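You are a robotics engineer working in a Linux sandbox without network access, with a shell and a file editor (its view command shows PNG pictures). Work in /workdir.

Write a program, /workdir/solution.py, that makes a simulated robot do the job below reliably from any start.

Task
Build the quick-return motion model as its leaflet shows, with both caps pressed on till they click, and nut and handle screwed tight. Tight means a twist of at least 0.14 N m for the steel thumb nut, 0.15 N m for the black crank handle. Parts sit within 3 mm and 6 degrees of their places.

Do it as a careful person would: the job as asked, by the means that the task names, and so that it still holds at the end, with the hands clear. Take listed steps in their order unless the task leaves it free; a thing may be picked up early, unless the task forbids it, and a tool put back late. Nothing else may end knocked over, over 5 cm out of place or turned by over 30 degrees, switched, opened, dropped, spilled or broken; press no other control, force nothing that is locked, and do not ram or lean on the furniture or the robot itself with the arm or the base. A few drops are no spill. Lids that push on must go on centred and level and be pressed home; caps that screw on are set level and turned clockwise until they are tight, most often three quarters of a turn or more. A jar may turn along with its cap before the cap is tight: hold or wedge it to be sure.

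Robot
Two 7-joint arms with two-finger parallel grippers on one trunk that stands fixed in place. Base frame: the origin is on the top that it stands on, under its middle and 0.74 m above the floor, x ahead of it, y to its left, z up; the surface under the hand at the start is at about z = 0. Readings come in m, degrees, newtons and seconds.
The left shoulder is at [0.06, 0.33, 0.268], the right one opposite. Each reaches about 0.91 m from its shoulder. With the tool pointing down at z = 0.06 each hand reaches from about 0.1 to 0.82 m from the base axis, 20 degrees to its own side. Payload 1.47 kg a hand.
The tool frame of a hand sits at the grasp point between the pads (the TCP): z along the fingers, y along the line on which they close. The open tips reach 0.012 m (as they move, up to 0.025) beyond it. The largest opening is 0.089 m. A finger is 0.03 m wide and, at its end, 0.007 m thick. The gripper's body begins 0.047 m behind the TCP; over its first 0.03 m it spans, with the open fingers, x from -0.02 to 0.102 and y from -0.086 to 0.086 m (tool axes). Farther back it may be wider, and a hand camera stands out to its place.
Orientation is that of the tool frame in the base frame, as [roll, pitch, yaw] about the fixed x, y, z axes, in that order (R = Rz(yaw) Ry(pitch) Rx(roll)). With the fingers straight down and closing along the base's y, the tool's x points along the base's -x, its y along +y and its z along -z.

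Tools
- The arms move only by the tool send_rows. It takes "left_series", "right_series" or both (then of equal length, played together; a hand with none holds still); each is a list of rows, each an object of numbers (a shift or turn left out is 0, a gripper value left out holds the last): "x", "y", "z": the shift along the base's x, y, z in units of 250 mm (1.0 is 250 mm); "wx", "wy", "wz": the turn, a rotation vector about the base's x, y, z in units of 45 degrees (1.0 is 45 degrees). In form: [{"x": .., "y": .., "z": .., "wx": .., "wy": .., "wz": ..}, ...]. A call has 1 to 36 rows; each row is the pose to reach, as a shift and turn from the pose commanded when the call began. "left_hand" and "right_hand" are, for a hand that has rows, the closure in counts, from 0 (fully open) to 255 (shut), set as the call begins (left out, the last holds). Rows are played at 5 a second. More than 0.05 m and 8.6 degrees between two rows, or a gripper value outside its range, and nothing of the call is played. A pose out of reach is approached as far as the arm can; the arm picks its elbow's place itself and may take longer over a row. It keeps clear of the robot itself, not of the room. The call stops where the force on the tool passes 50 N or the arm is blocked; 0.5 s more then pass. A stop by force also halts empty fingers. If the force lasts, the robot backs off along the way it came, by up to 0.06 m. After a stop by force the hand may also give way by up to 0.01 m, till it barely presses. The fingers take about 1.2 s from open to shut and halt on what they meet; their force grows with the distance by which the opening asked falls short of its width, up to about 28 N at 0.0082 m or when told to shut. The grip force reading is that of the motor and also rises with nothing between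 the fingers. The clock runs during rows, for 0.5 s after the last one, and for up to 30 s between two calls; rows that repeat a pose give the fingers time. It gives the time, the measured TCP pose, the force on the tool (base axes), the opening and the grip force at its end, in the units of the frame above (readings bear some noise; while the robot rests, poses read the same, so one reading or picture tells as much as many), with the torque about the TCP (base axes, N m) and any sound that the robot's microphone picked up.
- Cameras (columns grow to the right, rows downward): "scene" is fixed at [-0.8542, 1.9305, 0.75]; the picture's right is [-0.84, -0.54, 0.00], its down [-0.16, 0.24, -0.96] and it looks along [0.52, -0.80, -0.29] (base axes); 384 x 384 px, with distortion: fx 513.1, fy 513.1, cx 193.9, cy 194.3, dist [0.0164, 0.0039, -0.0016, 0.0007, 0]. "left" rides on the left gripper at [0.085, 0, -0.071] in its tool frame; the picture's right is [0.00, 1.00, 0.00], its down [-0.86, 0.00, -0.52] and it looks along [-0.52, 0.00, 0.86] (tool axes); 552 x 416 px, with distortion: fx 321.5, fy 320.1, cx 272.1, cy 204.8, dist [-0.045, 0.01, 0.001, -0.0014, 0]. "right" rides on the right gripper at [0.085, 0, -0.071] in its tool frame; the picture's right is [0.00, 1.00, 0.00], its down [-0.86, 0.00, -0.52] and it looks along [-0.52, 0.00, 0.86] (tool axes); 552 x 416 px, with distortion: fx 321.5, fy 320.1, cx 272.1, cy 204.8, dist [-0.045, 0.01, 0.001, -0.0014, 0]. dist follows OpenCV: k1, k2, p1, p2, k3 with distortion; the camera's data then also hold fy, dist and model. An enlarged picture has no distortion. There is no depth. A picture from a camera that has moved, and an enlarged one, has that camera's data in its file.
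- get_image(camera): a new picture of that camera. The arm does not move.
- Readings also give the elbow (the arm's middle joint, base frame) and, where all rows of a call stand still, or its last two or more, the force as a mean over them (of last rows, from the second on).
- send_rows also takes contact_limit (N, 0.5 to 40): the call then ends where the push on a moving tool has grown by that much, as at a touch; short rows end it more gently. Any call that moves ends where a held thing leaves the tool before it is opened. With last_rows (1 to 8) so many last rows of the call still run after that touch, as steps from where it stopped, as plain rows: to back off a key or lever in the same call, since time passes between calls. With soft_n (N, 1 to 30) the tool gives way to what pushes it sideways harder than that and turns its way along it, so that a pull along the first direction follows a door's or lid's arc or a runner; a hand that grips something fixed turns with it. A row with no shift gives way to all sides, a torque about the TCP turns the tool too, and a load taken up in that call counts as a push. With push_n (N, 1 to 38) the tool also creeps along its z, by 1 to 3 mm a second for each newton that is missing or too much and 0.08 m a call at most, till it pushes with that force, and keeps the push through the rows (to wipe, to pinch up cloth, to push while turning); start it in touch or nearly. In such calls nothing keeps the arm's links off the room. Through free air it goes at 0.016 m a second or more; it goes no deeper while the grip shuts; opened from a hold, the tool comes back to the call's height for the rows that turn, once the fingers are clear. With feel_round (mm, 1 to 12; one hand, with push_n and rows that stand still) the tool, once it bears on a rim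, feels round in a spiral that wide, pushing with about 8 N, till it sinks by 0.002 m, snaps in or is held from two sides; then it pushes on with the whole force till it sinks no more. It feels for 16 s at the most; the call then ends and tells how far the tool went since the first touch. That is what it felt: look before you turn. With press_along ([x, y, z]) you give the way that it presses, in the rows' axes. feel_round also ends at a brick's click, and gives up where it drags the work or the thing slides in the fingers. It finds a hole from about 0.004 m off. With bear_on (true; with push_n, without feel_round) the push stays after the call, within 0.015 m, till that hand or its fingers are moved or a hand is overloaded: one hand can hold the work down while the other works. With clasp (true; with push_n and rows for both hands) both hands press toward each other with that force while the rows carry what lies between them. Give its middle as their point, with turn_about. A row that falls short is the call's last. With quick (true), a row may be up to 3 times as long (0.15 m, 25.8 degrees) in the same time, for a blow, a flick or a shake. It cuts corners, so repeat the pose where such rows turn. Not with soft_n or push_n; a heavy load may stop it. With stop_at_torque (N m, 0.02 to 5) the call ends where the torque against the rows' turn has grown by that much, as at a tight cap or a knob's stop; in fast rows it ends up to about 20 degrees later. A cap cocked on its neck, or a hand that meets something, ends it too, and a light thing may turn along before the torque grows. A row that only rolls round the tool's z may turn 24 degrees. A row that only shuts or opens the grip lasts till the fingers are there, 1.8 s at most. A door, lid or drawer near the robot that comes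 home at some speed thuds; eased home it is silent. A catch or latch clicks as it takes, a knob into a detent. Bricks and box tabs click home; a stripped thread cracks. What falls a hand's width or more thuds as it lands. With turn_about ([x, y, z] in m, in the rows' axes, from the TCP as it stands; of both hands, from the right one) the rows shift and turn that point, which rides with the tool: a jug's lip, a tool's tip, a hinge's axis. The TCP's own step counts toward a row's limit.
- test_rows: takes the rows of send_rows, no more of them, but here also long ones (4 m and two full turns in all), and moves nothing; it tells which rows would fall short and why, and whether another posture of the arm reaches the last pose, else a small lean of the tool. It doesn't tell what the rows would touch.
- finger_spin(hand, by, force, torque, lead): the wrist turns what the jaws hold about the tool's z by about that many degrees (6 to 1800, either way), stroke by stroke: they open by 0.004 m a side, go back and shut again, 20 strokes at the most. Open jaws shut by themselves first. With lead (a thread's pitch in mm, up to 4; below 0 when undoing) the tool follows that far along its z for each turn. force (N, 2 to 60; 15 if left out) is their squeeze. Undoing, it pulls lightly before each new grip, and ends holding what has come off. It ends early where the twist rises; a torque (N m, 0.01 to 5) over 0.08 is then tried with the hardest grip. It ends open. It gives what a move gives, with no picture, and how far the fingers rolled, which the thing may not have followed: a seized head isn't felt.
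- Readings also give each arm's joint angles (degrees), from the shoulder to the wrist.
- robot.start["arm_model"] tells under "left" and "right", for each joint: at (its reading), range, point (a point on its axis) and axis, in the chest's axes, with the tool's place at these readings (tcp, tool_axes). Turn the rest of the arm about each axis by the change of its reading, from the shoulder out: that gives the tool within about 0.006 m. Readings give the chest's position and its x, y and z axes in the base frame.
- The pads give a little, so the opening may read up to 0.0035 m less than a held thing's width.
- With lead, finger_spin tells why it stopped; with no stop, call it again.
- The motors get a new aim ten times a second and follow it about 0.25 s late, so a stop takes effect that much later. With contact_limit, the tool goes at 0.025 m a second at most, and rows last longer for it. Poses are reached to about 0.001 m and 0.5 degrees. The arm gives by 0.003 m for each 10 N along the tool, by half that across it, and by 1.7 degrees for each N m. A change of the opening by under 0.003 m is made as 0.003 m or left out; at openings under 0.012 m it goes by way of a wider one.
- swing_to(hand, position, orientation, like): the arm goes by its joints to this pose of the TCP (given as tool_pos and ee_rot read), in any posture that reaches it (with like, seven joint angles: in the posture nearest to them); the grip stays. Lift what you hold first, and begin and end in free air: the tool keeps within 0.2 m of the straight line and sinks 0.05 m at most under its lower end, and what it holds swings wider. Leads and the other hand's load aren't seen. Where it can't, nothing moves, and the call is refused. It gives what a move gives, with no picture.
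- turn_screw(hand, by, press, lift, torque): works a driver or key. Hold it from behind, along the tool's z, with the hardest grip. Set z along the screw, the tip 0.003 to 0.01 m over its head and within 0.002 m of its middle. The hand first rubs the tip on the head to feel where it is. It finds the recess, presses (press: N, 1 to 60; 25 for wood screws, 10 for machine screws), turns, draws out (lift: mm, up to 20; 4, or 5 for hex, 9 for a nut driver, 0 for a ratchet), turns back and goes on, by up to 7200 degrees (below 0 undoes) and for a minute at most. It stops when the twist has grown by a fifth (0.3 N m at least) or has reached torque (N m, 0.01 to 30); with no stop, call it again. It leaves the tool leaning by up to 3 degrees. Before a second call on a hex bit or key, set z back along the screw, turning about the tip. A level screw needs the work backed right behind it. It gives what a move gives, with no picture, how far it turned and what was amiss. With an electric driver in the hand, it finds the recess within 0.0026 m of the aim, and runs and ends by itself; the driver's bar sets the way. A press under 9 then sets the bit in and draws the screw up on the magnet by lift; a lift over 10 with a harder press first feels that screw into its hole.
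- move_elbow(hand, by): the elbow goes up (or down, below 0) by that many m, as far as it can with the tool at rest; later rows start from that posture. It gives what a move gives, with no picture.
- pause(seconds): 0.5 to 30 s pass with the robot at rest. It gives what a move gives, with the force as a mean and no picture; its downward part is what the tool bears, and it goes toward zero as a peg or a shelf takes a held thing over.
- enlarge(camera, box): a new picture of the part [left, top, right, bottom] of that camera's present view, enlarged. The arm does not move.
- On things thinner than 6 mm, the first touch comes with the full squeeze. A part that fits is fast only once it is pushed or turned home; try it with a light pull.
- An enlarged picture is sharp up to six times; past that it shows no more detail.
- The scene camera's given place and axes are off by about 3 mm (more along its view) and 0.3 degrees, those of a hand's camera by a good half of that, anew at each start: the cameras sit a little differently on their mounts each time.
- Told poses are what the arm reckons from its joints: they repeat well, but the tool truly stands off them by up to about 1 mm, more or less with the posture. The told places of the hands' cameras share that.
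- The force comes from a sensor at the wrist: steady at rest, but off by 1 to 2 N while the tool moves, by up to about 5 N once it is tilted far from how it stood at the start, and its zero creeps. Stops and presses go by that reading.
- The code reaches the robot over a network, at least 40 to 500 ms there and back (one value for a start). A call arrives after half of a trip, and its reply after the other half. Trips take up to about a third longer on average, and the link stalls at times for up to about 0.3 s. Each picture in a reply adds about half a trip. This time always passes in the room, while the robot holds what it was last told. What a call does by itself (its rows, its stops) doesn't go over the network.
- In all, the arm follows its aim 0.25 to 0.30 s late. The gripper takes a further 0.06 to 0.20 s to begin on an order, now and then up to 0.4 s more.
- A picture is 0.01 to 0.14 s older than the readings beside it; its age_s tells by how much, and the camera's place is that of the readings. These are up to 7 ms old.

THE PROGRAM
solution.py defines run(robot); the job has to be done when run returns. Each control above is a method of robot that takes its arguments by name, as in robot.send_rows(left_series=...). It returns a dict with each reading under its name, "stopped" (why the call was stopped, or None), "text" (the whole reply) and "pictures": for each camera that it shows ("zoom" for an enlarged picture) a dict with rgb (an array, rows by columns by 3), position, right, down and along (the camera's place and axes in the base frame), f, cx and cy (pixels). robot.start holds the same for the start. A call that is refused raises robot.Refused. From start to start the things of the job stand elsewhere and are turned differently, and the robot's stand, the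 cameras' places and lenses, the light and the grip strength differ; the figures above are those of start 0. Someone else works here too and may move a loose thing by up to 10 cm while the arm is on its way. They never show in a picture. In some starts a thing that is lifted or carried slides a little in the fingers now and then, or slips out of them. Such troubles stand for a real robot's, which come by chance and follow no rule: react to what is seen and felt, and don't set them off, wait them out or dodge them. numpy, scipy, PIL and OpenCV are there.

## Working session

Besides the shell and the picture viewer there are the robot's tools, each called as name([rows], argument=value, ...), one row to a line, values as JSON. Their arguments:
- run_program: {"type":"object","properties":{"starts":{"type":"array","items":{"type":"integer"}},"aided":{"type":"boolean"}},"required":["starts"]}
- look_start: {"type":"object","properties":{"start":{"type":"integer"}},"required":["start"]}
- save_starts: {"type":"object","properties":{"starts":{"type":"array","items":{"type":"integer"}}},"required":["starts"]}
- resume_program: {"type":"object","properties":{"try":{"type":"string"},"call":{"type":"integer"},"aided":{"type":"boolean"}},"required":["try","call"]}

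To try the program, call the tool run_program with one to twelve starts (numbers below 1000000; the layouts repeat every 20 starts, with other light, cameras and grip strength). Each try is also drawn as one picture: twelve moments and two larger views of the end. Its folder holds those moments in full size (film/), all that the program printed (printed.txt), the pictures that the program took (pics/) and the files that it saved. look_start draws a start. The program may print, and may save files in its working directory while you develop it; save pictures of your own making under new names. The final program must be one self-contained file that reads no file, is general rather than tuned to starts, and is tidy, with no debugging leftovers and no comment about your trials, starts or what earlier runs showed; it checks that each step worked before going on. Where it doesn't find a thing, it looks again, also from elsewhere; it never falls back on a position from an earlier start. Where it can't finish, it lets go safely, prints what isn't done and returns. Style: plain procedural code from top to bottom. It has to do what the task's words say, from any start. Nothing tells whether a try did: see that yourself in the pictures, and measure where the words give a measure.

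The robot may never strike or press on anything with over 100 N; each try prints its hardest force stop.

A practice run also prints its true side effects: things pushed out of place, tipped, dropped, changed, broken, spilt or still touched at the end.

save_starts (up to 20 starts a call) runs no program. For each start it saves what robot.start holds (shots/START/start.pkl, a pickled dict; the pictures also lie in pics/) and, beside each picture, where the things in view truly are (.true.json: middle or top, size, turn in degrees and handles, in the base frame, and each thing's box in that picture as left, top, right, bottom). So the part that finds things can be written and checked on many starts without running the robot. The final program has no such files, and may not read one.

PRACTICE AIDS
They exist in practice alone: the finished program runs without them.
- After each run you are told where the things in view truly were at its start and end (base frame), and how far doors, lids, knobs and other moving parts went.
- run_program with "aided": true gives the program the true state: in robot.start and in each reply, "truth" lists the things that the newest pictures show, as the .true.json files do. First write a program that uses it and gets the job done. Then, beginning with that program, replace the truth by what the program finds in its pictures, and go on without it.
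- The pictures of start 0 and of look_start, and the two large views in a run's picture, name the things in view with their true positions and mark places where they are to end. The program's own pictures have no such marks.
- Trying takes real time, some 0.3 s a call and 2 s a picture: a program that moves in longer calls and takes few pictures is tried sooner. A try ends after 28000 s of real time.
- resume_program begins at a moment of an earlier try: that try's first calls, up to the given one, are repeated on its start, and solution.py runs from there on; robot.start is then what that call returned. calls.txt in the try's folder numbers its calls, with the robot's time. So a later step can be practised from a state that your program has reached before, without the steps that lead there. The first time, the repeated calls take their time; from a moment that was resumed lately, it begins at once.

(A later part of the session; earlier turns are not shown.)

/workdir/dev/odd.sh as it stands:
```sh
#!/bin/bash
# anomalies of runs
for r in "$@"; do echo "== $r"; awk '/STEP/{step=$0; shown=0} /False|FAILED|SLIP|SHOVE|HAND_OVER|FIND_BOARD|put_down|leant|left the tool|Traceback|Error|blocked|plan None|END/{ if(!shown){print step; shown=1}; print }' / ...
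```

run_program(starts=[54,55,56,57,58,59], aided=true)

```text
start 54: the program ran to its end; ended at 1238 s after 683 calls; force stops 0; side effects: none; picture: runs/037_start54/film.png
truly, at the start (base frame, m): motion board middle [0.311, -0.04, 0.028], turned -90.0 degrees; blue crank wheel middle [0.188, 0.192, 0.026], turned 39.0 degrees; orange timing pin middle [0.386, 0.227, 0.026], turned 20.0 degrees; yellow slotted arm middle [0.315, 0.365, 0.027], turned 22.0 degrees; brass slide block middle [0.305, 0.187, 0.013], turned -130.0 degrees; guide rail middle [0.318, -0.23, 0.015], turned 92.0 degrees; green ram middle [0.405, -0.306, 0.03], turned 179.0 degrees; curved red arrow middle [0.512, -0.357, 0.014], turned -71.0 degrees; double red arrow middle [0.392, -0.422, 0.014], turned 140.0 degrees; white push cap middle [0.322, 0.288, 0.015], turned 93.0 degrees; white push cap middle [0.339, 0.248, 0.015], turned 111.0 degrees; steel thumb nut middle [0.523, 0.341, 0.01], turned -103.0 degrees; black crank handle middle [0.46, 0.135, 0.015], turned 71.0 degrees; parts board middle [0.356, 0.275, 0.014], turned -90.0 degrees; motion model leaflet middle [0.63, -0.055, 0.133], turned -91.0 degrees; parts board middle [0.356, -0.355, 0.009], turned -90.0 degrees
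truly, at the end (base frame, m): motion board middle [0.311, -0.04, 0.028], turned -90.0 degrees; blue crank wheel middle [0.343, -0.01, 0.038], turned -91.0 degrees; orange timing pin middle [0.31, -0.01, 0.026], turned 11.0 degrees; yellow slotted arm middle [0.365, -0.01, 0.048], turned -77.0 degrees; brass slide block middle [0.365, -0.011, 0.042], turned -167.0 degrees; guide rail middle [0.275, -0.144, 0.023], turned 90.0 degrees; guide rail middle [0.275, -0.104, 0.023], turned 90.0 degrees; green ram middle [0.315, -0.125, 0.038], turned -90.0 degrees; black link middle [0.351, -0.117, 0.048], turned 11.0 degrees; curved red arrow middle [0.286, -0.007, 0.022], turned -90.0 degrees; double red arrow middle [0.275, -0.176, 0.022], turned 90.0 degrees; white push cap middle [0.315, -0.125, 0.058], turned 50.0 degrees; white push cap middle [0.388, -0.11, 0.058], turned 82.0 degrees; steel thumb nut middle [0.343, 0.09, 0.051], turned -154.0 degrees; black crank handle middle [0.365, -0.011, 0.058], turned 100.0 degrees; parts board middle [0.356, -0.355, 0.009], turned -90.0 degrees
The model is built: both caps clicked, and the nut and the handle are tight.

start 55: the program ran to its end; ended at 919 s after 603 calls; force stops 0; side effects: none; picture: runs/037_start55/film.png
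truly, at the start (base frame, m): motion board middle [0.279, -0.1, 0.028], turned -90.0 degrees; blue crank wheel middle [0.247, 0.252, 0.027], turned 112.0 degrees; orange timing pin middle [0.489, 0.318, 0.026], turned -77.0 degrees; yellow slotted arm middle [0.4, 0.393, 0.02], turned -3.0 degrees; brass slide block middle [0.461, 0.248, 0.013], turned -139.0 degrees; guide rail middle [0.239, -0.396, 0.015], turned 79.0 degrees; guide rail middle [0.396, -0.364, 0.015], turned 4.0 degrees; green ram middle [0.342, -0.36, 0.03], turned 82.0 degrees; black link middle [0.265, -0.486, 0.021], turned 1.0 degrees; curved red arrow middle [0.355, -0.544, 0.012], turned -160.0 degrees; double red arrow middle [0.477, -0.437, 0.014], turned 62.0 degrees; white push cap middle [0.459, 0.173, 0.015], turned -93.0 degrees; white push cap middle [0.336, 0.338, 0.015], turned -116.0 degrees; steel thumb nut middle [0.337, 0.274, 0.015], turned -15.0 degrees; black crank handle middle [0.405, 0.176, 0.019], turned 168.0 degrees; parts board middle [0.349, -0.407, 0.009], turned -89.0 degrees
truly, at the end (base frame, m): motion board middle [0.279, -0.1, 0.028], turned -90.0 degrees; blue crank wheel middle [0.311, -0.07, 0.038], turned -90.0 degrees; orange timing pin middle [0.278, -0.07, 0.026], turned -91.0 degrees; yellow slotted arm middle [0.333, -0.071, 0.048], turned -78.0 degrees; brass slide block middle [0.332, -0.07, 0.042], turned -167.0 degrees; guide rail middle [0.242, -0.203, 0.023], turned 90.0 degrees; guide rail middle [0.242, -0.164, 0.023], turned 90.0 degrees; green ram middle [0.28, -0.184, 0.038], turned 90.0 degrees; black link middle [0.265, -0.486, 0.021], turned 1.0 degrees; curved red arrow middle [0.355, -0.544, 0.012], turned -160.0 degrees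; double red arrow middle [0.477, -0.437, 0.014], turned 62.0 degrees; white push cap middle [0.459, 0.173, 0.015], turned -93.0 degrees; white push cap middle [0.336, 0.338, 0.015], turned -116.0 degrees; steel thumb nut middle [0.337, 0.274, 0.015], turned -15.0 degrees; black crank handle middle [0.405, 0.176, 0.019], turned 168.0 degrees; parts board middle [0.349, -0.407, 0.009], turned -89.0 degrees
Not fitted: link, push cap, push cap, crank handle, thumb nut, double arrow, curved arrow

start 56: the program ran to its end; ended at 524 s after 403 calls; force stops 0; side effects: none; picture: runs/037_start56/film.png
truly, at the start (base frame, m): motion board middle [0.285, -0.088, 0.028], turned -85.0 degrees; blue crank wheel middle [0.264, 0.163, 0.027], turned -90.0 degrees; orange timing pin middle [0.189, 0.112, 0.018], turned 175.0 degrees; yellow slotted arm middle [0.434, 0.255, 0.02], turned 27.0 degrees; brass slide block middle [0.499, 0.165, 0.013], turned -62.0 degrees; guide rail middle [0.284, -0.305, 0.015], turned -90.0 degrees; guide rail middle [0.504, -0.461, 0.015], turned -51.0 degrees; green ram middle [0.368, -0.422, 0.03], turned 141.0 degrees; black link middle [0.271, -0.483, 0.021], turned 0.0 degrees; curved red arrow middle [0.507, -0.366, 0.014], turned 29.0 degrees; double red arrow middle [0.355, -0.541, 0.013], turned 177.0 degrees; white push cap middle [0.479, 0.112, 0.015], turned -47.0 degrees; white push cap middle [0.404, 0.197, 0.015], turned 94.0 degrees; steel thumb nut middle [0.245, 0.259, 0.015], turned 36.0 degrees; black crank handle middle [0.441, 0.366, 0.015], turned 137.0 degrees; motion model leaflet middle [0.626, -0.09, 0.133], turned -90.0 degrees
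truly, at the end (base frame, m): motion board middle [0.285, -0.088, 0.028], turned -85.0 degrees; blue crank wheel middle [0.314, -0.056, 0.038], turned -83.0 degrees; orange timing pin middle [0.281, -0.059, 0.026], turned 125.0 degrees; yellow slotted arm middle [0.335, -0.054, 0.048], turned -73.0 degrees; brass slide block middle [0.335, -0.053, 0.042], turned -73.0 degrees; guide rail middle [0.258, -0.195, 0.023], turned -85.0 degrees; guide rail middle [0.255, -0.156, 0.023], turned -85.0 degrees; green ram middle [0.292, -0.172, 0.038], turned 95.0 degrees; black link middle [0.271, -0.483, 0.021], turned 0.0 degrees; curved red arrow middle [0.507, -0.366, 0.014], turned 29.0 degrees; double red arrow middle [0.355, -0.541, 0.013], turned 177.0 degrees; white push cap middle [0.479, 0.112, 0.015], turned -47.0 degrees; white push cap middle [0.404, 0.197, 0.015], turned 94.0 degrees; steel thumb nut middle [0.245, 0.259, 0.015], turned 36.0 degrees; black crank handle middle [0.441, 0.366, 0.015], turned 137.0 degrees; parts board middle [0.356, -0.405, 0.009], turned -90.0 degrees
Not fitted: link, push cap, push cap, crank handle, thumb nut, double arrow, curved arrow

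start 57: the program ran to its end; ended at 825 s after 685 calls; force stops 0; side effects: none; picture: runs/037_start57/film.png
truly, at the start (base frame, m): motion board middle [0.293, -0.136, 0.028], turned -91.0 degrees; blue crank wheel middle [0.188, 0.158, 0.027], turned -98.0 degrees; orange timing pin middle [0.378, 0.043, 0.018], turned -12.0 degrees; yellow slotted arm middle [0.307, 0.348, 0.02], turned -14.0 degrees; brass slide block middle [0.247, 0.262, 0.013], turned 48.0 degrees; guide rail middle [0.213, -0.402, 0.015], turned -61.0 degrees; guide rail middle [0.331, -0.474, 0.015], turned 126.0 degrees; green ram middle [0.377, -0.372, 0.03], turned 139.0 degrees; black link middle [0.229, -0.549, 0.021], turned -8.0 degrees; curved red arrow middle [0.462, -0.444, 0.014], turned -4.0 degrees; double red arrow middle [0.411, -0.589, 0.014], turned -6.0 degrees; white push cap middle [0.284, 0.097, 0.015], turned 119.0 degrees; white push cap middle [0.479, 0.275, 0.015], turned 19.0 degrees; steel thumb nut middle [0.428, 0.075, 0.015], turned 4.0 degrees; black crank handle middle [0.277, 0.138, 0.019], turned -170.0 degrees; motion model leaflet middle [0.628, -0.074, 0.133], turned -91.0 degrees
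truly, at the end (base frame, m): motion board middle [0.293, -0.136, 0.028], turned -91.0 degrees; blue crank wheel middle [0.325, -0.107, 0.038], turned -92.0 degrees; orange timing pin middle [0.292, -0.106, 0.026], turned -81.0 degrees; yellow slotted arm middle [0.347, -0.108, 0.048], turned -79.0 degrees; brass slide block middle [0.347, -0.108, 0.042], turned 102.0 degrees; guide rail middle [0.255, -0.239, 0.023], turned -91.0 degrees; guide rail middle [0.256, -0.2, 0.023], turned 89.0 degrees; green ram middle [0.293, -0.22, 0.038], turned 89.0 degrees; black link middle [0.229, -0.549, 0.021], turned -8.0 degrees; curved red arrow middle [0.462, -0.444, 0.014], turned -4.0 degrees; double red arrow middle [0.411, -0.589, 0.014], turned -6.0 degrees; white push cap middle [0.284, 0.097, 0.015], turned 119.0 degrees; white push cap middle [0.479, 0.275, 0.015], turned 19.0 degrees; steel thumb nut middle [0.428, 0.075, 0.015], turned 4.0 degrees; black crank handle middle [0.277, 0.138, 0.019], turned -170.0 degrees; parts board middle [0.315, 0.218, 0.014], turned -97.0 degrees
Not fitted: link, push cap, push cap, crank handle, thumb nut, double arrow, curved arrow

start 58: the program ran to its end; ended at 719 s after 587 calls; force stops 0; side effects: none; picture: runs/037_start58/film.png
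truly, at the start (base frame, m): motion board middle [0.325, -0.067, 0.028], turned 3.0 degrees; blue crank wheel middle [0.187, 0.235, 0.027], turned -95.0 degrees; orange timing pin middle [0.29, 0.148, 0.026], turned 163.0 degrees; yellow slotted arm middle [0.252, 0.342, 0.025], turned 174.0 degrees; brass slide block middle [0.363, 0.22, 0.013], turned 31.0 degrees; guide rail middle [0.239, -0.281, 0.015], turned -80.0 degrees; guide rail middle [0.525, -0.405, 0.007], turned -2.0 degrees; green ram middle [0.435, -0.441, 0.03], turned 6.0 degrees; black link middle [0.259, -0.459, 0.021], turned 10.0 degrees; curved red arrow middle [0.369, -0.245, 0.014], turned 144.0 degrees; double red arrow middle [0.356, -0.412, 0.014], turned -172.0 degrees; white push cap middle [0.256, 0.114, 0.007], turned 19.0 degrees; white push cap middle [0.289, 0.227, 0.015], turned 36.0 degrees; steel thumb nut middle [0.513, 0.241, 0.007], turned -113.0 degrees; black crank handle middle [0.432, 0.353, 0.019], turned 81.0 degrees; motion model leaflet middle [0.626, -0.032, 0.133], turned -90.0 degrees
truly, at the end (base frame, m): motion board middle [0.325, -0.067, 0.028], turned 3.0 degrees; blue crank wheel middle [0.293, -0.036, 0.038], turned 3.0 degrees; orange timing pin middle [0.295, -0.069, 0.026], turned 121.0 degrees; yellow slotted arm middle [0.291, -0.014, 0.048], turned 16.0 degrees; brass slide block middle [0.292, -0.014, 0.042], turned 16.0 degrees; guide rail middle [0.391, -0.099, 0.023], turned -176.0 degrees; guide rail middle [0.43, -0.097, 0.023], turned -177.0 degrees; green ram middle [0.408, -0.058, 0.038], turned 4.0 degrees; black link middle [0.259, -0.459, 0.021], turned 10.0 degrees; curved red arrow middle [0.369, -0.245, 0.014], turned 144.0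 degrees; double red arrow middle [0.356, -0.412, 0.014], turned -172.0 degrees; white push cap middle [0.256, 0.114, 0.007], turned 19.0 degrees; white push cap middle [0.289, 0.227, 0.015], turned 36.0 degrees; steel thumb nut middle [0.513, 0.241, 0.007], turned -113.0 degrees; black crank handle middle [0.432, 0.353, 0.019], turned 81.0 degrees; parts board middle [0.328, -0.367, 0.009], turned -80.0 degrees
Not fitted: link, push cap, push cap, crank handle, thumb nut, double arrow, curved arrow

start 59: the program ran to its end; ended at 1206 s after 719 calls; force stops 0; side effects: none; picture: runs/037_start59/film.png
truly, at the start (base frame, m): motion board middle [0.287, -0.146, 0.028], turned -92.0 degrees; blue crank wheel middle [0.194, 0.136, 0.027], turned 46.0 degrees; orange timing pin middle [0.363, 0.063, 0.026], turned 147.0 degrees; yellow slotted arm middle [0.321, 0.322, 0.02], turned 108.0 degrees; brass slide block middle [0.352, 0.119, 0.013], turned 1.0 degrees; guide rail middle [0.487, -0.555, 0.015], turned 177.0 degrees; guide rail middle [0.312, -0.381, 0.015], turned 90.0 degrees; green ram middle [0.297, -0.425, 0.03], turned -109.0 degrees; black link middle [0.271, -0.533, 0.021], turned 0.0 degrees; curved red arrow middle [0.473, -0.43, 0.014], turned 43.0 degrees; double red arrow middle [0.194, -0.444, 0.014], turned 159.0 degrees; white push cap middle [0.409, 0.15, 0.015], turned 109.0 degrees; white push cap middle [0.302, 0.174, 0.015], turned 92.0 degrees; steel thumb nut middle [0.456, 0.118, 0.015], turned 107.0 degrees; black crank handle middle [0.436, 0.251, 0.019], turned -61.0 degrees; parts board middle [0.318, 0.19, 0.014], turned -101.0 degrees
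truly, at the end (base frame, m): motion board middle [0.286, -0.146, 0.028], turned -92.0 degrees; blue crank wheel middle [0.319, -0.117, 0.038], turned -93.0 degrees; orange timing pin middle [0.286, -0.115, 0.026], turned 121.0 degrees; yellow slotted arm middle [0.341, -0.117, 0.048], turned -79.0 degrees; brass slide block middle [0.341, -0.118, 0.042], turned -78.0 degrees; guide rail middle [0.248, -0.248, 0.023], turned -92.0 degrees; guide rail middle [0.249, -0.209, 0.023], turned 89.0 degrees; green ram middle [0.288, -0.231, 0.038], turned -92.0 degrees; black link middle [0.324, -0.224, 0.048], turned -170.0 degrees; curved red arrow middle [0.262, -0.113, 0.022], turned -92.0 degrees; double red arrow middle [0.246, -0.281, 0.022], turned -92.0 degrees; white push cap middle [0.288, -0.231, 0.058], turned 77.0 degrees; white push cap middle [0.361, -0.218, 0.058], turned 45.0 degrees; steel thumb nut middle [0.322, -0.017, 0.051], turned 81.0 degrees; black crank handle middle [0.341, -0.118, 0.058], turned -75.0 degrees; parts board middle [0.356, -0.455, 0.009], turned -90.0 degrees
The model is built: both caps clicked, and the nut and the handle are tight.
```

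```bash
cd /workdir; for s in 55 56 57 58; do echo == $s; awk '/STEP link/{p=1} p' runs/037_start$s/log.txt | cut -c1-200 | head -14; done
```

```text
== 55
 364  583 STEP link 0
 368  588  inspect link True [ 391.6 -116.7   21.6] s0.33 err [126.6 369.3   0.6] tilt 120/0 cpu 2.3
 368  588  plan None cpu 0.1
 372  600   advance left 0.6 F [0.6 0.2 0.3] off [0.02, -0.02]
 376  613  SHOVE True
 380  617  inspect link False [ 396.2 -142.5   21.6] s0.07 err [131.2 343.5   0.6] tilt 120/0 cpu 2.0
 391  631  inspect link False [391.2 -37.   22.5] s0.07 err [126.2 449.    1.5] tilt 82/0 cpu 2.0
 397  642  inspect link True [389.7   9.7  13.1] s0.36 err [124.7 495.7  -7.9] tilt 102/0 cpu 1.7
 397  642  plan None cpu 0.0
 402  658   advance left 0.1 F [0.6 0.5 0.3] off [0.0, 0.02]
 406  670  SHOVE True
 422  696  inspect link False [389.4 -28.8   8.5] s0.31 err [124.4 457.2 -12.5] tilt 80/0 cpu 6.9
 435  716  inspect link False [392.  -59.8  21.9] s0.07 err [127.  426.2   0.9] tilt 98/0 cpu 2.3
 440  727  inspect link False [391.2  10.9  18.1] s0.12 err [126.2 496.9  -2.9] tilt 90/0 cpu 1.1
== 56
 326  429 STEP link 0
 330  434  inspect link False [ 401.9 -127.9   20.3] s0.29 err [130.9 355.1  -0.7] tilt 121/0 cpu 2.4
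 341  446  inspect link False [395.  -59.1  19.5] s0.08 err [124.  423.9  -1.5] tilt 81/0 cpu 2.6
 353  465  inspect link False [390.3 -27.6  14.5] s0.20 err [119.3 455.4  -6.5] tilt 102/0 cpu 4.6
 357  472  inspect link False [397.4 -88.4  19.9] s0.07 err [126.4 394.6  -1.1] tilt 107/0 cpu 2.7
 361  478  inspect link False [391.  -11.7  20.4] s0.07 err [120.  471.3  -0.6] tilt 82/0 cpu 2.4
 393  506  inspect link False [ 401.5 -149.    11.5] s0.08 err [130.5 334.   -9.5] tilt 80/0 cpu 2.0
 401  517  inspect link True [397.6 -86.8  19.2] s0.34 err [126.6 396.2  -1.8] tilt 121/0 cpu 4.2
 401  517  plan None cpu 0.1
 401  517  SHOVE False
 401  517 FAILED link
 403  524 END real 787 cpu 149 rss 463
== 57
 513  665 STEP link 0
 526  675  inspect link False [ 274.3 -190.9   31. ] s0.09 err [ 45.3 358.1  10. ] tilt 81/0 cpu 2.8
 531  683  inspect link False [ 275.6 -187.2   54. ] s0.04 err [ 46.6 361.8  33. ] tilt 81/0 cpu 2.6
 537  690  inspect link False [ 243.7 -191.2   25. ] s0.08 err [ 14.7 357.8   4. ] tilt 81/0 cpu 2.7
 543  697  inspect link False [ 271.9 -191.4   19. ] s0.06 err [ 42.9 357.6  -2. ] tilt 90/0 cpu 2.6
 575  723  inspect link False [ 402.2 -122.7   18.3] s0.17 err [173.2 426.3  -2.7] tilt 90/0 cpu 2.3
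 579  729  inspect link False [ 401.5 -156.    18.1] s0.11 err [172.5 393.   -2.9] tilt 90/0 cpu 2.2
 583  736  inspect link False [ 401.5 -178.8    9.1] s0.17 err [172.5 370.2 -11.9] tilt 90/0 cpu 1.9
 587  741  inspect link False [403.8 -26.5  17.9] s0.10 err [174.8 522.5  -3.1] tilt 90/0 cpu 2.0
 663  793  inspect link False [340.1 435.5   8. ] s0.09 err [111.1 984.5 -13. ] tilt 98/0 cpu 0.9
 668  799  inspect link False [214.  434.9  11.3] s0.04 err [-15.  983.9  -9.7] tilt 97/0 cpu 1.0
 675  810  inspect link False [687.1 434.8  10.2] s0.02 err [458.1 983.8 -10.8] tilt 96/0 cpu 1.0
 679  817  inspect link False [ 473.3 -585.8    7.8] s0.13 err [244.3 -36.8 -13.2] tilt 90/0 cpu 1.5
 679  817  LOCATE False
== 58
 423  556 STEP link 0
 427  561  inspect link False [204.2 133.7  15.3] s0.09 err [-54.8 592.7  -5.7] tilt 107/0 cpu 1.9
 438  575  inspect link False [300.2 136.    9. ] s0.12 err [ 41.2 595.  -12. ] tilt 90/0 cpu 1.5
 443  581  inspect link False [331.1 136.3  16.7] s0.12 err [ 72.1 595.3  -4.3] tilt 89/0 cpu 1.3
 447  586  inspect link False [200.8 136.4  16.6] s0.08 err [-58.2 595.4  -4.4] tilt 90/0 cpu 1.7
 451  593  inspect link False [301.2 136.   25.5] s0.12 err [ 42.2 595.    4.5] tilt 91/0 cpu 1.6
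 483  617  inspect link False [243.3 134.4   9. ] s0.13 err [-15.7 593.4 -12. ] tilt 90/0 cpu 1.8
 487  623  inspect link False [ 402.4 -116.    25.1] s0.12 err [143.4 343.    4.1] tilt 90/0 cpu 2.8
 491  630  inspect link False [ 442.4 -108.9   18.7] s0.06 err [183.4 350.1  -2.3] tilt 80/0 cpu 2.9
 495  636  inspect link False [ 401.4 -121.6   47.6] s0.05 err [142.4 337.4  26.6] tilt 88/0 cpu 2.7
 571  693  inspect link False [ 315.5 -504.9   18.3] s0.08 err [ 56.5 -45.9  -2.7] tilt 83/0 cpu 1.2
 575  698  inspect link False [ 443.5 -112.5   37.9] s0.06 err [184.5 346.5  16.9] tilt 68/0 cpu 2.4
 579  706  inspect link False [441.7 -97.1  34.6] s0.12 err [182.7 361.9  13.6] tilt 90/0 cpu 2.5
 583  712  inspect link False [ 403.8 -116.7   29.6] s0.05 err [144.8 342.3   8.6] tilt 90/0 cpu 2.6
```

```bash
cd /workdir; N=14 dev/odd.sh 037_start54 037_start55 037_start57 037_start58 037_start59
```

```text
== 037_start54
 244 324 STEP guide rail 1
 250 332 plan None
 278 402 HAND_OVER True
 285 417 put_down True [399.6 247.2 90.7] lean 5
 524 849 STEP thumb nut 0
 548 891 put_down True [ 359.1 -269.2 89. ] lean 20
 581 1116 STEP double arrow 0
 613 1157 TRAVEL FAILED right [ 275.8 -175.6 122.3] -> [ 250.4 -245.8 89.4] lean 0 yaw -0
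 616 1158 STEP curved arrow 0
 631 1182 grip False w 88.8/14.6
 635 1187 inspect curved arrow False [ 512.5 -356.8 14.1] s0.00 err [ 59.5 -15.8 0.1] tilt 0/0
 675 1238 END real 1891 cpu 186 rss 426
== 037_start55
 76 114 inspect link False [ 390. -214.3 15.1] s0.04 err [125. 271.7 -5.9] tilt 90/0
   (x2)
 88 134 STEP crank wheel 0
 107 171 . swing_to {'hand': 'right'} | stopped (right hand): the held thing left the tool {} at [312.8 141.2 146. ] F [1.4, -0.7,
 108 173 CLEAR_AFTER_SLIP None
 364 583 STEP link 0
 368 588 plan None
 376 613 SHOVE True
 380 617 inspect link False [ 396.2 -142.5 21.6] s0.07 err [131.2 343.5 0.6] tilt 120/0
 391 631 inspect link False [391.2 -37. 22.5] s0.07 err [126.2 449. 1.5] tilt 82/0
 397 642 plan None
 406 670 SHOVE True
 422 696 inspect link False [389.4 -28.8 8.5] s0.31 err [124.4 457.2 -12.5] tilt 80/0
 435 716 inspect link False [392. -59.8 21.9] s0.07 err [127. 426.2 0.9] tilt 98/0
== 037_start57
 68 74 inspect link False [404.2 -27.7 15.1] s0.05 err [175.2 521.3 -5.9] tilt 81/0
 72 81 inspect link False [403.4 -39.3 21.6] s0.09 err [174.4 509.7 0.6] tilt 90/0
 76 87 inspect link False [403. -65.8 21.5] s0.06 err [174. 483.2 0.5] tilt 90/0
 80 94 inspect link False [404.8 -48.4 8.9] s0.11 err [175.8 500.6 -12.1] tilt 76/0
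 91 106 inspect link False [ 401.9 -191.2 11.1] s0.15 err [172.9 357.8 -9.9] tilt 101/0
   (x2)
 99 118 inspect link False [405.5 -90.8 9. ] s0.13 err [176.5 458.2 -12. ] tilt 90/0
 103 126 inspect link False [ 400. -218.2 10.8] s0.13 err [171. 330.8 -10.2] tilt 91/0
 136 151 inspect link False [527.3 45.4 12.3] s0.07 err [298.3 594.4 -8.7] tilt 70/0
 142 160 inspect link False [ 402.2 -100.4 18. ] s0.14 err [173.2 448.6 -3. ] tilt 90/0
   (x3)
 225 229 inspect link False [235.9 435. 12.6] s0.04 err [ 6.9 984. -8.4] tilt 97/0
 231 239 inspect link False [671.1 433.8 10.5] s0.03 err [442.1 982.8 -10.5] tilt 96/0
 236 247 inspect link False [213.9 435.3 11.1] s0.03 err [-15.1 984.3 -9.9] tilt 97/0
== 037_start58
 68 74 inspect link False [205.4 135.2 14.9] s0.06 err [-53.6 594.2 -6.1] tilt 92/0
 73 80 inspect link False [267.3 135.5 14.6] s0.06 err [ 8.3 594.5 -6.4] tilt 91/0
 77 86 inspect link False [221.2 136.1 15.9] s0.10 err [-37.8 595.1 -5.1] tilt 90/0
 83 92 inspect link False [354.4 135.9 14.4] s0.14 err [ 95.4 594.9 -6.6] tilt 90/0
 96 107 inspect link False [483.4 -66.6 33. ] s0.05 err [224.4 392.4 12. ] tilt 79/0
 101 113 inspect link False [523.4 -40.7 19.5] s0.00 err [264.4 418.3 -1.5] tilt 74/0
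 108 123 inspect link False [ 569.3 -257.6 21.6] s0.03 err [310.3 201.4 0.6] tilt 104/0
   (x2)
 151 161 STEP crank wheel 0
 169 196 . swing_to {'hand': 'right'} | stopped (right hand): the held thing left the tool {} at [256.3 163.4 125.9] F [1.1, -0.9,
 170 198 CLEAR_AFTER_SLIP None
 423 556 STEP link 0
 427 561 inspect link False [204.2 133.7 15.3] s0.09 err [-54.8 592.7 -5.7] tilt 107/0
 438 575 inspect link False [300.2 136. 9. ] s0.12 err [ 41.2 595. -12. ] tilt 90/0
== 037_start59
 68 72 inspect link False [400. -40.8 13. ] s0.12 err [129. 492.2 -8. ] tilt 81/0
 72 78 inspect link False [399.4 -63.3 12.6] s0.06 err [128.4 469.7 -8.4] tilt 81/0
 76 85 inspect link False [ 396.5 -164.9 11.7] s0.04 err [125.5 368.1 -9.3] tilt 80/0
 84 98 inspect link False [400.8 -33.6 7.5] s0.33 err [129.8 499.4 -13.5] tilt 82/0
 95 109 inspect link False [ 398.6 -107.6 11.8] s0.24 err [127.6 425.4 -9.2] tilt 102/0
   (x3)
 111 133 inspect link False [400.9 -78.7 8.9] s0.20 err [129.9 454.3 -12.1] tilt 90/0
 453 576 STEP push cap 0
 454 578 TRAVEL FAILED left [399.5 450.4 389.5] -> [255.5 175.1 127.3] lean 21 yaw -3
 544 724 STEP crank handle 0
 550 731 grip False w 88.8/25.8
 554 735 inspect crank handle False [436. 250.3 19. ] s0.01 err [67. 59.3 -0. ] tilt 0/0
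 577 768 . swing_to {'hand': 'right'} | stopped (right hand): the held thing left the tool {'heard': 'thud'} at [387.6 57.3 135.5]
 578 770 CLEAR_AFTER_SLIP None
```

```bash
cd /workdir; sed -n 120,247p src/55_stock.py; sed -n 20,60p dev/lib.py; ls dev | tr '\n' ' '; ls runs/03[5-7]*/k*survey.pkl | wc -l
```

```text
def leads(cell, kind, views, region):
    """The likeliest poses of such a thing, each at another place; the model and places tried in vain count for less."""
    def promise(lead):
        doubts = sum(np.linalg.norm((middle_of(lead) - spot)[:2]) < 20 for spot in cell.dead_ends[kind.name])
        return lead.fit.score * 0.7 ** (doubts + over_model(standing(cell), middle_of(lead)[None])[0])

    found = []
    for lead in sorted(candidates(standing(cell), kind, views, region, 8), key=promise, reverse=True):
        if lead.fit.score > 0.12 and all(np.linalg.norm(middle_of(lead) - middle_of(other)) > 12 for other in found):
            found.append(lead)
    return found


def in_sight(thing, views):
    points = place(thing.pose, thing.kind.cloud[::20])
    return [view for view in views if sample(view.free, project(view, points)[0]).mean() > 0.1]


def account_for_others(cell, sought, views):
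    """Fits the other known things to the views, and takes those that are borne out off the search."""
    for thing in standing(cell):
        near = in_sight(thing, views) if thing is not sought else []
        if near and not thing.kind.fixed and not thing.placed:
            frame = refine(thing.kind.model, thing.pose, near, (3, 1.5, 0.7), prior=belief(thing.pose, (3, 3, 2), (3, 3, 5)))
            if support(thing.kind.model, frame, near).score < SURE:
                continue
            thing.pose = frame
        if near and (not thing.placed or thing.kind.model.colour == sought.kind.model.colour):
            explain(near, thing)


def share_in_view(hand, tool, points):
    """The share of the points that the camera sees past the fingers and the held part."""
    points = place(inverse(tool), points)
    pixels = project(whole_view(hand, np.eye(4)), points)[0]
    rays = (points + np.linspace(0, 0.7, 20)[:, None, None] * (hand.mount[:3, 3] - points)).reshape(-1, 3)
    gaps = box_gaps(hand_boxes(round(hand.width))[:8], rays)
    if hand.load is not None:
        gaps = np.minimum(gaps, box_gaps(hand.load.kind.model.bounds[None], place(inverse(hand.in_hand), rays)))
    return ((gaps.reshape(20, -1).min(0) > 2) & (pixels > 8).all(1) & (pixels < PICTURE - 8).all(1)).mean()


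def two_views(cell, options, points, margin, detail):
    """Pictures of the points from two sides, taken from the best of the options: rows of (merit, hand, tool pose)."""
    centre, views = points.mean(0), []
    around = surroundings(standing(cell), centre)
    while options and len(views) < 2:
        _, hand, stop = options.pop(int(np.argmax([option[0] for option in options])))
        if is_free(around, hand, shifted(stop, -6 * Z), 4) and travel(cell, hand, stop):
            views.append(look(cell, hand, points, margin, detail))
            spreads = [angle_between(camera_of(other, tool)[:3, 3] - centre, views[-1].camera[:3, 3] - centre)
                       for _, other, tool in options]
            options = [(merit + min(spread, 30) / 40 - 0.3 * (other is not hand), other, tool)
                       for spread, (merit, other, tool) in zip(spreads, options) if spread > 12]
    return views


def close_views(cell, points, margin, detail):
    """Pictures of the points from above and from a slant."""
    centre, options = (points.min(0) + points.max(0)) / 2, []
    for hand, yaw, slant, distance in itertools.product(cell.hands, range(-150, 151, 30), (2, 18, 34), (210, 280)):
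        away = centre - hand.points[0]
        if np.linalg.norm(away) < 850:
            for aim in (8, 24):
                stop = viewpoint(centre, heading(away) + yaw, slant, distance, aim)
                options.append((2 * share_in_view(hand, stop, points[::1 + len(points) // 16]) - (hand.load is not None)
                                - abs(yaw) / 400 - slant / 200 - distance / 300 - aim / 100 - np.linalg.norm(away) / 1000,
                                hand, stop))
    return two_views(cell, options, points, margin, detail)


def recognise(cell, thing, views):
    """The best fit of the part near its expected place; a small one that fits badly is tried leaning to all sides."""
    kind, things, centre = thing.kind, standing(cell), middle_of(thing)
    found = candidates(things, kind, views, lambda points: np.linalg.norm((points - centre)[:, :2], axis=1) < 34, 6)
    best = best_of(found + [fitted(things, kind, thing.pose, views[0], views, 20)])
    for shift in (5, 2) if kind.model.radius < 25 else ():
        leans = itertools.product([turn(Z, angle) for angle in range(0, 360, 45) if best.fit.score < 0.45], kind.rests)
        frames = [pose(middle_of(best), side) @ pose(-shift * X, turn(Y, 35) @ rest) @ pose(-kind.model.centre)
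                  for side, rest in leans]
        best = best_of([best] + [scored(things, kind, frame, views, 20) for frame in frames])
    return best


def inspect(cell, thing):
    """Looks closely at the place where the part is thought to be, and again if it lies otherwise; tells if it is there."""
    for _ in range(3):
        centre, views = middle_of(thing), close_views(cell, place(thing.pose, thing.kind.cloud[::10]), 32, 3.5)
        if not views:
            return False
        account_for_others(cell, thing, views)
        best = recognise(cell, thing, views)
        gain = np.mean([fit.edges for fit in fits_apart(thing.kind, best.pose, views)]) / max(best.fit.edges, 0.1)
        if best.fit.score * max(gain, 1) < SURE:
            return False
        thing.pose = best_twin(thing.kind, best.pose, views)
        if np.linalg.norm(middle_of(thing) - centre) < 12:
            break
    return True


def follow_leads(cell, thing, views, region):
    """Inspects the places where the views suggest that the part is; tells whether it was at one of them."""
    for lead in leads(cell, thing.kind, views, region)[:4]:
        thing.pose = lead.pose
        if inspect(cell, thing):
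            explain(views, thing)
            return True
        cell.dead_ends[thing.kind.name].append(middle_of(lead))
    thing.pose = None
    return False


def locate(cell, thing):
    """Measures where a loose part is; looks ever more widely if it isn't where it was last seen."""
    last = thing.pose
    if last is not None and inspect(cell, thing):
        return True
    x, y = (380, cell.middle) if last is None else place(last, thing.kind.model.centre)[:2]
    for spots in ([(np.clip(x + 30, 270, 480), y, 0)],
                  [(380, cell.middle + y, 0) for y in (-400, -140, 140, 400)],
                  [(x, cell.middle + y, yaw) for x, yaw in ((290, 30), (500, -30)) for y in (-420, -210, 0, 250, 520)]):
        views, thing.pose = overviews(cell, spots), None
        account_for_others(cell, thing, views)
        if follow_leads(cell, thing, views, functools.partial(on_table, cell)):
            return True
    return False
    while len(ims)%cols: ims=ims+[np.zeros_like(ims[0])]
    im=np.vstack([np.hstack(ims[i:i+cols]) for i in range(0,len(ims),cols)])
    cv2.imwrite(out,cv2.resize(im,None,fx=k,fy=k,interpolation=cv2.INTER_AREA))
def bundle(make,p,obs,free,reaches,K,sig=0.1,quiet=False):
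    """obs: [views,T,T0]; K 6x6 prior stiffness"""
    p0=dict(p)
    for reach in reaches:
        m=make(p); D=[]; key=lambda m: np.c_[m.edge,4*m.face_a,4*m.face_b]
        for k in free:
            q=dict(p); q[k]+=0.05; m2=make(q); d,i=cKDTree(key(m2)).query(key(m))
            dd=m2.edge[i]-m.edge; dd-=m2.tangent[i]*(dd*m2.tangent[i]).sum(1,keepdims=True); dd/=0.05
            dd[np.linalg.norm(dd,axis=1)>2.2]=0; D.append(dd)
        D=np.array(D).reshape(len(free),len(m.edge),3); n=len(free); N=n+6*len(obs); H=np.zeros((N,N)); g=np.zeros(N); blocks=[]
        for j,(vs,T,T0) in enumerate(obs):
            c=place(T,m.centre); s=n+6*j; cols=np.r_[:n,s:s+6]
            for v in vs:
                idx,out=edges_in_view(m,T,v,most=3000)
                if len(idx)<5: continue
                r=match_edges(m,T,v,idx,reach)
                blocks.append((cols,np.c_[np.einsum('kmi,mi->mk',D[:,idx]@T[:3,:3].T,r.direction),r.direction,np.cross(r.points-c,r.direction)],r.miss,r.clear*np.minimum(r.length,1)))
            H[s:s+6,s:s+6]+=K; g[s:s+6]+=K@np.r_[place(T0,m.centre)-c,Rotation.from_matrix(T0[:3,:3]@T[:3,:3].T).as_rotvec()]
        for i,k in enumerate(free): H[i,i]+=sig; g[i]+=sig*(p0[k]-p[k])
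        st=np.zeros(N)
        for so in (.6,.35,.25):
            A=H.copy(); b=g.copy()
            for cols,J,ms,ws in blocks:
                w=ws/(1+((ms-J@st[cols])/(so*reach))**2)**2; A[np.ix_(cols,cols)]+=J.T*w@J; b[cols]+=J.T*w@ms
            st=np.linalg.solve(A,b)
        for i,k in enumerate(free): p[k]+=st[i]
        for j,o in enumerate(obs):
            s=st[n+6*j:][:6]; o[1]=shifted(turned_about(o[1],place(o[1],m.centre),Rotation.from_rotvec(s[3:]).as_matrix()),s[:3])
    print(' '.join(f'{k}={p[k]:.2f}' for k in free))
    return make(p)
def survey_of(s):
    d=pickle.load(open(f'/workdir/data/survey{s}.pkl','rb')); M=pickle.load(open('/workdir/data/mounts.pkl','rb')); st=start_of(0)
    cell=Record(hands=[new_hand(n,st) for n in ('left','right')]); take_readings(cell,st); vs=[]
    for h in cell.hands: h.tool=pose((0,0,-5000))
    for v in d['views']:
        h=cell.hands[v['hand']=='right']; rgb=v['rgb'].astype(np.float32); h.tool=v['tool']; h.mount=M[s,h.name]
        w=make_view(rgb,camera_of(h,h.tool),v['focal'],v['centre'],cv2.erode((rgb.sum(2)>3).astype(np.uint8),np.ones((13,13)),borderValue=0))
        h.width=OPEN; w.distance=420; blank_out_robot(cell,h,w); h.tool=pose((0,0,-5000)); w.hand=h.name; w.y=v['y']; vs.append(w)
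all3.sh base.py build.sh c1.py c10.py c2.py c3.py c4.py c5.py c6.py c7.py c8.py c9.py cal.py conf.py conf_insp.py d1.py d2.py d3.py d4.py d5.py ed.py grid.py h1.py h2.py i1.py i2.py i3.py i4.py insp.sh lg.sh lib.py m.py mock.py mocklib.py mon.sh n1.py n2.py n3.py n4.py n5.py n6.py odd.sh p1.py p2.py p3.py p4.py p5.py p6.py par.py q1.py q2.py q3.py q4.py q5.py q6.py q7.py s1.py s2.py s3.py s4.py show.py t_acc.py t_common.py t_hand.py t_log.py t_mast.py t_survey.py v1.py v2.py v3.py x_press.py x_press2.py x_ref.py 18
```

```bash
cd /workdir; sed -n 130,349p src/35_search.py
```

```text
                spot = best.argmax()
                rotation = rotations[merit[:, spot].argmax()]
                found.append((best[spot], pose(points[spot] - rotation @ model.centre, rotation), view))
                best[np.linalg.norm(points - points[spot], axis=1) < 12] = -1
    return found


def best_tilt(kind, frame, view):
    """The best match among poses that are tilted, turned and shifted a little from the given one."""
    small, model = coarse(view), kind.model
    half = np.diff(model.bounds, axis=0)[0] / 2
    limits = np.minimum(np.array([18, 20, 6]) / np.array([max(half[1:]), max(half[::2]), max(half[:2])]), 0.8)
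    draws = np.random.default_rng(0).uniform(-1, 1, (700, 3))
    draws = np.vstack([np.zeros(3), draws[np.linalg.norm(draws[:, :2], axis=1) < 1] * (1, 1, kind.spins > 0)])
    rotations = frame[:3, :3] @ Rotation.from_rotvec(draws * limits).as_matrix()
    shifts = np.array(list(itertools.product(range(-4, 5), repeat=2))) * round(small.scale)
    centre = place(frame, model.centre)
    merit = match_outlines(model, rotations, small, centre, shifts)
    merit -= 0.06 * np.linalg.norm(draws[:, :2], axis=1, keepdims=True)
    row, column = np.unravel_index(merit.argmax(), merit.shape)
    centre = onto_level(small, project(small, centre)[0] + shifts[[column]], centre[2])[0]
    return merit.max(), pose(centre - rotations[row] @ model.centre, rotations[row])


def cover_of(small, points, grow):
    """The pixels of a coarse view on which the points fall, with the gaps between them closed."""
    cover = np.zeros(small.free.shape, np.uint8)
    pixels = np.round(project(small, points)[0]).astype(int)
    pixels = pixels[((pixels >= 0) & (pixels < cover.shape[::-1])).all(1)]
    cover[pixels[:, 1], pixels[:, 0]] = 1
    return cv2.dilate(cover, np.ones((int(2 * grow * small.scale) | 1,) * 2)) > 0


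def explain(views, thing):
    """Takes a thing that has been found out of the maps in which the others are sought."""
    model, slab = thing.kind.model, thing.kind.slab
    points = np.vstack([model.edge, model.skin])
    points = points if slab is None else points[points[:, 2] > slab[1, 2] + 0.1]
    for small in map(coarse, views):
        cover = cover_of(small, place(thing.pose, points), 1.2)
        small.edges[:, cover] //= 3
        if slab is not None:
            small.edges[:, cover_of(small, place(thing.pose, model.edge), 2.5)] //= 2
        small.open[cover] = 0
        small.likeness.clear()


def distinct(m):
    """The lengths of matched edge points, shared among those that lie on one edge of the picture."""
    pixels = m.pixels / m.scale
    crowd = np.array([m.length[near].sum() for near in cKDTree(pixels).query_ball_point(pixels, 0.9)])
    return m.length / np.maximum(crowd / 1.8, 1)


def support(model, frame, views, others=()):
    """How well the pictures bear the pose out, from 0 to 1: by edges all round and by colour."""
    total, weights, colours, seen, evidence = 0.0, 1e-3, [[]], 0.0, 0.0
    for view in views:
        index, outline = edges_in_view(model, frame, view, others)
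        if len(index) < 6:
            continue
        small, m = coarse(view), match_edges(model, frame, view, index, 0.6)
        rim = project(small, m.points)[0]
        met = m.clear * np.exp(-0.5 * (m.miss / (0.25 + 0.6 / m.scale)) ** 2) * (0.4 + 0.6 * sample(small.open, rim))
        lengths = m.length * np.where(outline, 1.0, 0.4)
        outward = (model.face_a[index] + model.face_b[index]) @ frame[:3, :3].T
        out = m.direction * np.sign((m.direction * outward).sum(1, keepdims=True)) @ view.camera[:3, :3]
        sector = (np.arctan2(out[:, 1], out[:, 0]) / np.pi * 4 + 4).astype(int) % 8
        shares = lengths / (np.bincount(sector, lengths)[sector] + 3) ** 0.65
        total, weights = total + met @ shares, weights + shares.sum()
        evidence += distinct(m) @ (met - 0.3)
        facing = ((place(inverse(frame), view.camera[:3, 3]) - model.skin) * model.normal).sum(1) > 0
        skin = np.flatnonzero(facing & model.coloured)
        skin = skin[::1 + len(skin) // 200]
        skin = skin[visible(model, frame, view, model.skin[skin], others)]
        if len(skin):
            colours.append(sample(likeness(small, model.colour), project(small, place(frame, model.skin[skin]))[0]) / 255)
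            seen = max(seen, sample(view.free, project(view, place(frame, model.edge[::7]))[0]).mean())
    colours = np.concatenate(colours)
    fit = Record(edges=total / weights, colour=colours.mean() if len(colours) else 0.0, seen=seen, evidence=evidence)
    fit.score = fit.edges * (0.4 + 0.6 * ramp(fit.colour, 0, 0.6)) * ramp(seen, 0, 0.6)
    return fit


def same_pose(kind, a, b, distance, angle):
    if np.linalg.norm(place(a, kind.model.centre) - place(b, kind.model.centre)) > distance:
        return False
    return min(turn_size((a @ alike)[:3, :3] @ b[:3, :3].T) for alike in kind.alike) < angle


def floor_under(things, points):
    """The height of the table or of the board under each point."""
    heights = np.zeros(len(points))
    for thing in things:
        if thing.kind.slab is not None:
            over = (np.abs(place(inverse(thing.pose), points)[:, :2]) < thing.kind.slab[1, :2] - 1).all(1)
            heights[over] = thing.kind.slab[1, 2]
    return heights


def over_model(things, points):
    return floor_under(things, points) == BOARD_TOP


def height_over_floor(things, kind, frame):
    points = place(frame, kind.cloud)
    return (points[:, 2] - floor_under(things, points)).min()


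def dropped(things, kind, frame, view):
    """The pose moved along the line of sight till the thing touches the table or a board."""
    sight = place(frame, kind.model.centre) - view.camera[:3, 3]
    for _ in range(2):
        frame = shifted(frame, -sight / sight[2] * height_over_floor(things, kind, frame))
    return frame


def scored(things, kind, frame, views, lean):
    """The thing at a pose near the given one that is fitted to all the views, with its score."""
    frame = refine(kind.model, frame, views, (3, 1.5, 0.8, 0.5),
                   prior=belief(frame, (9, 9, 0.5 if kind.fixed else 2.5), (lean, lean, 20)))
    fit, height = support(kind.model, frame, views), height_over_floor(things, kind, frame)
    fit.score *= (0.93 if lean > 1 else 1) * (0.85 if frame[2, 2] < 0 and not kind.flips else 1)
    if not over_model(things, place(frame, [kind.model.centre]))[0]:
        fit.score *= ramp(height, -12, -2.5) * (0.7 + 0.3 * ramp(height, 20, 11))
    return Record(kind=kind, pose=frame, fit=fit, placed=False)


def best_of(found):
    return max(found, key=lambda thing: thing.fit.score)


def fitted(things, kind, frame, view, views, lean):
    """A rough pose from one view, fitted to all the views and scored; lean is how much it may tilt."""
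    perched = over_model(things, place(frame, [kind.model.centre]))[0]
    frame = frame if perched else dropped(things, kind, frame, view)
    frame = refine(kind.model, frame, [view], (3, 1.5), prior=belief(frame, (9, 9, 0.3), (lean, lean, 20)))
    frame = frame if perched else dropped(things, kind, frame, view)
    sight = view.camera[:3, 3] - place(frame, kind.model.centre)
    return best_of(scored(things, kind, shifted(frame, lift * sight / sight[2]), views, lean)
                   for lift in ((0,) if kind.fixed else (0, -6, 6) if perched else (0, 9)))


def candidates(things, kind, views, region, count):
    """Poses of such a thing that the pictures suggest, fitted and scored, best first."""
    rough, kept = [], []
    for view, floor in itertools.product(views, (0,) if kind.fixed else (TRAY_TOP, BOARD_TOP, 30, 45)):
        rough += rough_poses(kind, view, floor,
                             lambda points: region(points) & (over_model(things, points) == (floor > TRAY_TOP)))
    rough.sort(key=lambda row: -row[0])
    for row in rough:
        if row[0] > 0.6 * rough[0][0] and len(kept) < count and \
                not any(same_pose(kind, row[1], other[1], max(10, kind.model.radius / 3), 40) for other in kept):
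            kept.append(row)
    found = []
    for merit, frame, view in kept:
        near = [other for other in views if sample(other.free, project(other, place(frame, kind.cloud[::50]))[0]).any()]
        found.append(fitted(things, kind, frame, view, near, 0.3))
        if not kind.fixed:
            better, frame = best_tilt(kind, frame, view)
            if better > 0.8 * rough[0][0]:
                found.append(fitted(things, kind, frame, view, near, 20))
    return sorted(found, key=lambda thing: -thing.fit.score)


def fits_apart(kind, frame, views):
    """How well each view alone bears the pose out, allowing for small errors in the cameras' places."""
    prior = belief(frame, (1.5, 1.5, 0.5), (1, 1, 2))
    return [support(kind.model, refine(kind.model, frame, [view], (1.5, 0.7, 0.4), prior=prior), [view]) for view in views]


def best_twin(kind, frame, views):
    """Of the pose and those that have nearly the same outline, the one that the views bear out best."""
    def merit(guess):
        return sum(fit.edges * fit.evidence for fit in fits_apart(kind, guess, views))

    twins = [refine(kind.model, frame @ twin, views, (3, 1.5, 0.8, 0.5), prior=belief(frame @ twin, (4, 4, 1), (2, 2, 3)))
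             for twin in kind.twins]
    return max([frame] + twins, key=merit) if twins else frame


def fittings_of(tray, views):
    """The wooden rests and the pin holder of a parts board, in the arrangement that the pictures show."""
    def woodenness(fittings):
        tops = np.vstack([place(thing.pose, thing.kind.cloud[thing.kind.cloud[:, 2] > 9]) for thing in fittings])
        return np.max([sample(likeness(small, "wood"), project(small, tops)[0]) for small in map(coarse, views)], 0).mean()

    return max(([Record(kind=kind, pose=tray.pose @ alike @ pose((*at, TRAY_TOP)), placed=False) for kind, at in fittings]
                for fittings in TRAY_FITTINGS for alike in TRAY.alike), key=woodenness)


def find_leaflet(views, middle):
    """The pose of the middle of the leaflet's front foot, from its foot line and the lower ends of its sides."""
    upward, half = turn(Y, LEAFLET_LEAN) @ Z, LEAFLET_WIDTH / 2
    foot = np.linspace(-half, half, 28)[:, None] * Y
    sides = np.array([side * half * Y + height * upward for side in (-1, 1) for height in range(6, 60, 9)])
    points, runs = np.vstack([foot, sides]), np.vstack([np.tile(Y, (len(foot), 1)), np.tile(upward, (len(sides), 1))])

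    def merit(frame, shifts):
        met = np.zeros((len(shifts), len(points)))
        for small in map(coarse, views):
            world = place(frame, points) + shifts[:, None]
            pixels = project(small, world)[0]
            run = project(small, world + runs @ frame[:3, :3].T)[0] - pixels
            layer = np.round(np.arctan2(run[..., 0], -run[..., 1]) / np.pi * DIRECTIONS).astype(int) % DIRECTIONS
            cells = np.clip(np.round(pixels), 0, np.array(small.free.shape[::-1]) - 1).astype(int)
            met = np.maximum(met, small.edges[layer, cells[..., 1], cells[..., 0]])
        return met.mean(1) - 0.3 * shifts[:, 0]

    frame = pose((560, middle, 0))
    for turns, ahead, aside in ((range(-12, 13), range(-70, 70, 2), range(-200, 201, 40)),
                                ((-0.5, 0, 0.5), range(-12, 5), range(-60, 61, 2))):
        shifts = np.array(list(itertools.product(ahead, aside, [0])), float)
        frames = [frame @ pose(axes=turn(Z, angle)) for angle in turns]
        merits = np.array([merit(turned, shifts @ turned[:3, :3].T) for turned in frames])
        row, column = np.unravel_index(merits.argmax(), merits.shape)
        frame = frames[row] @ pose(shifts[column])
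    return frame
```

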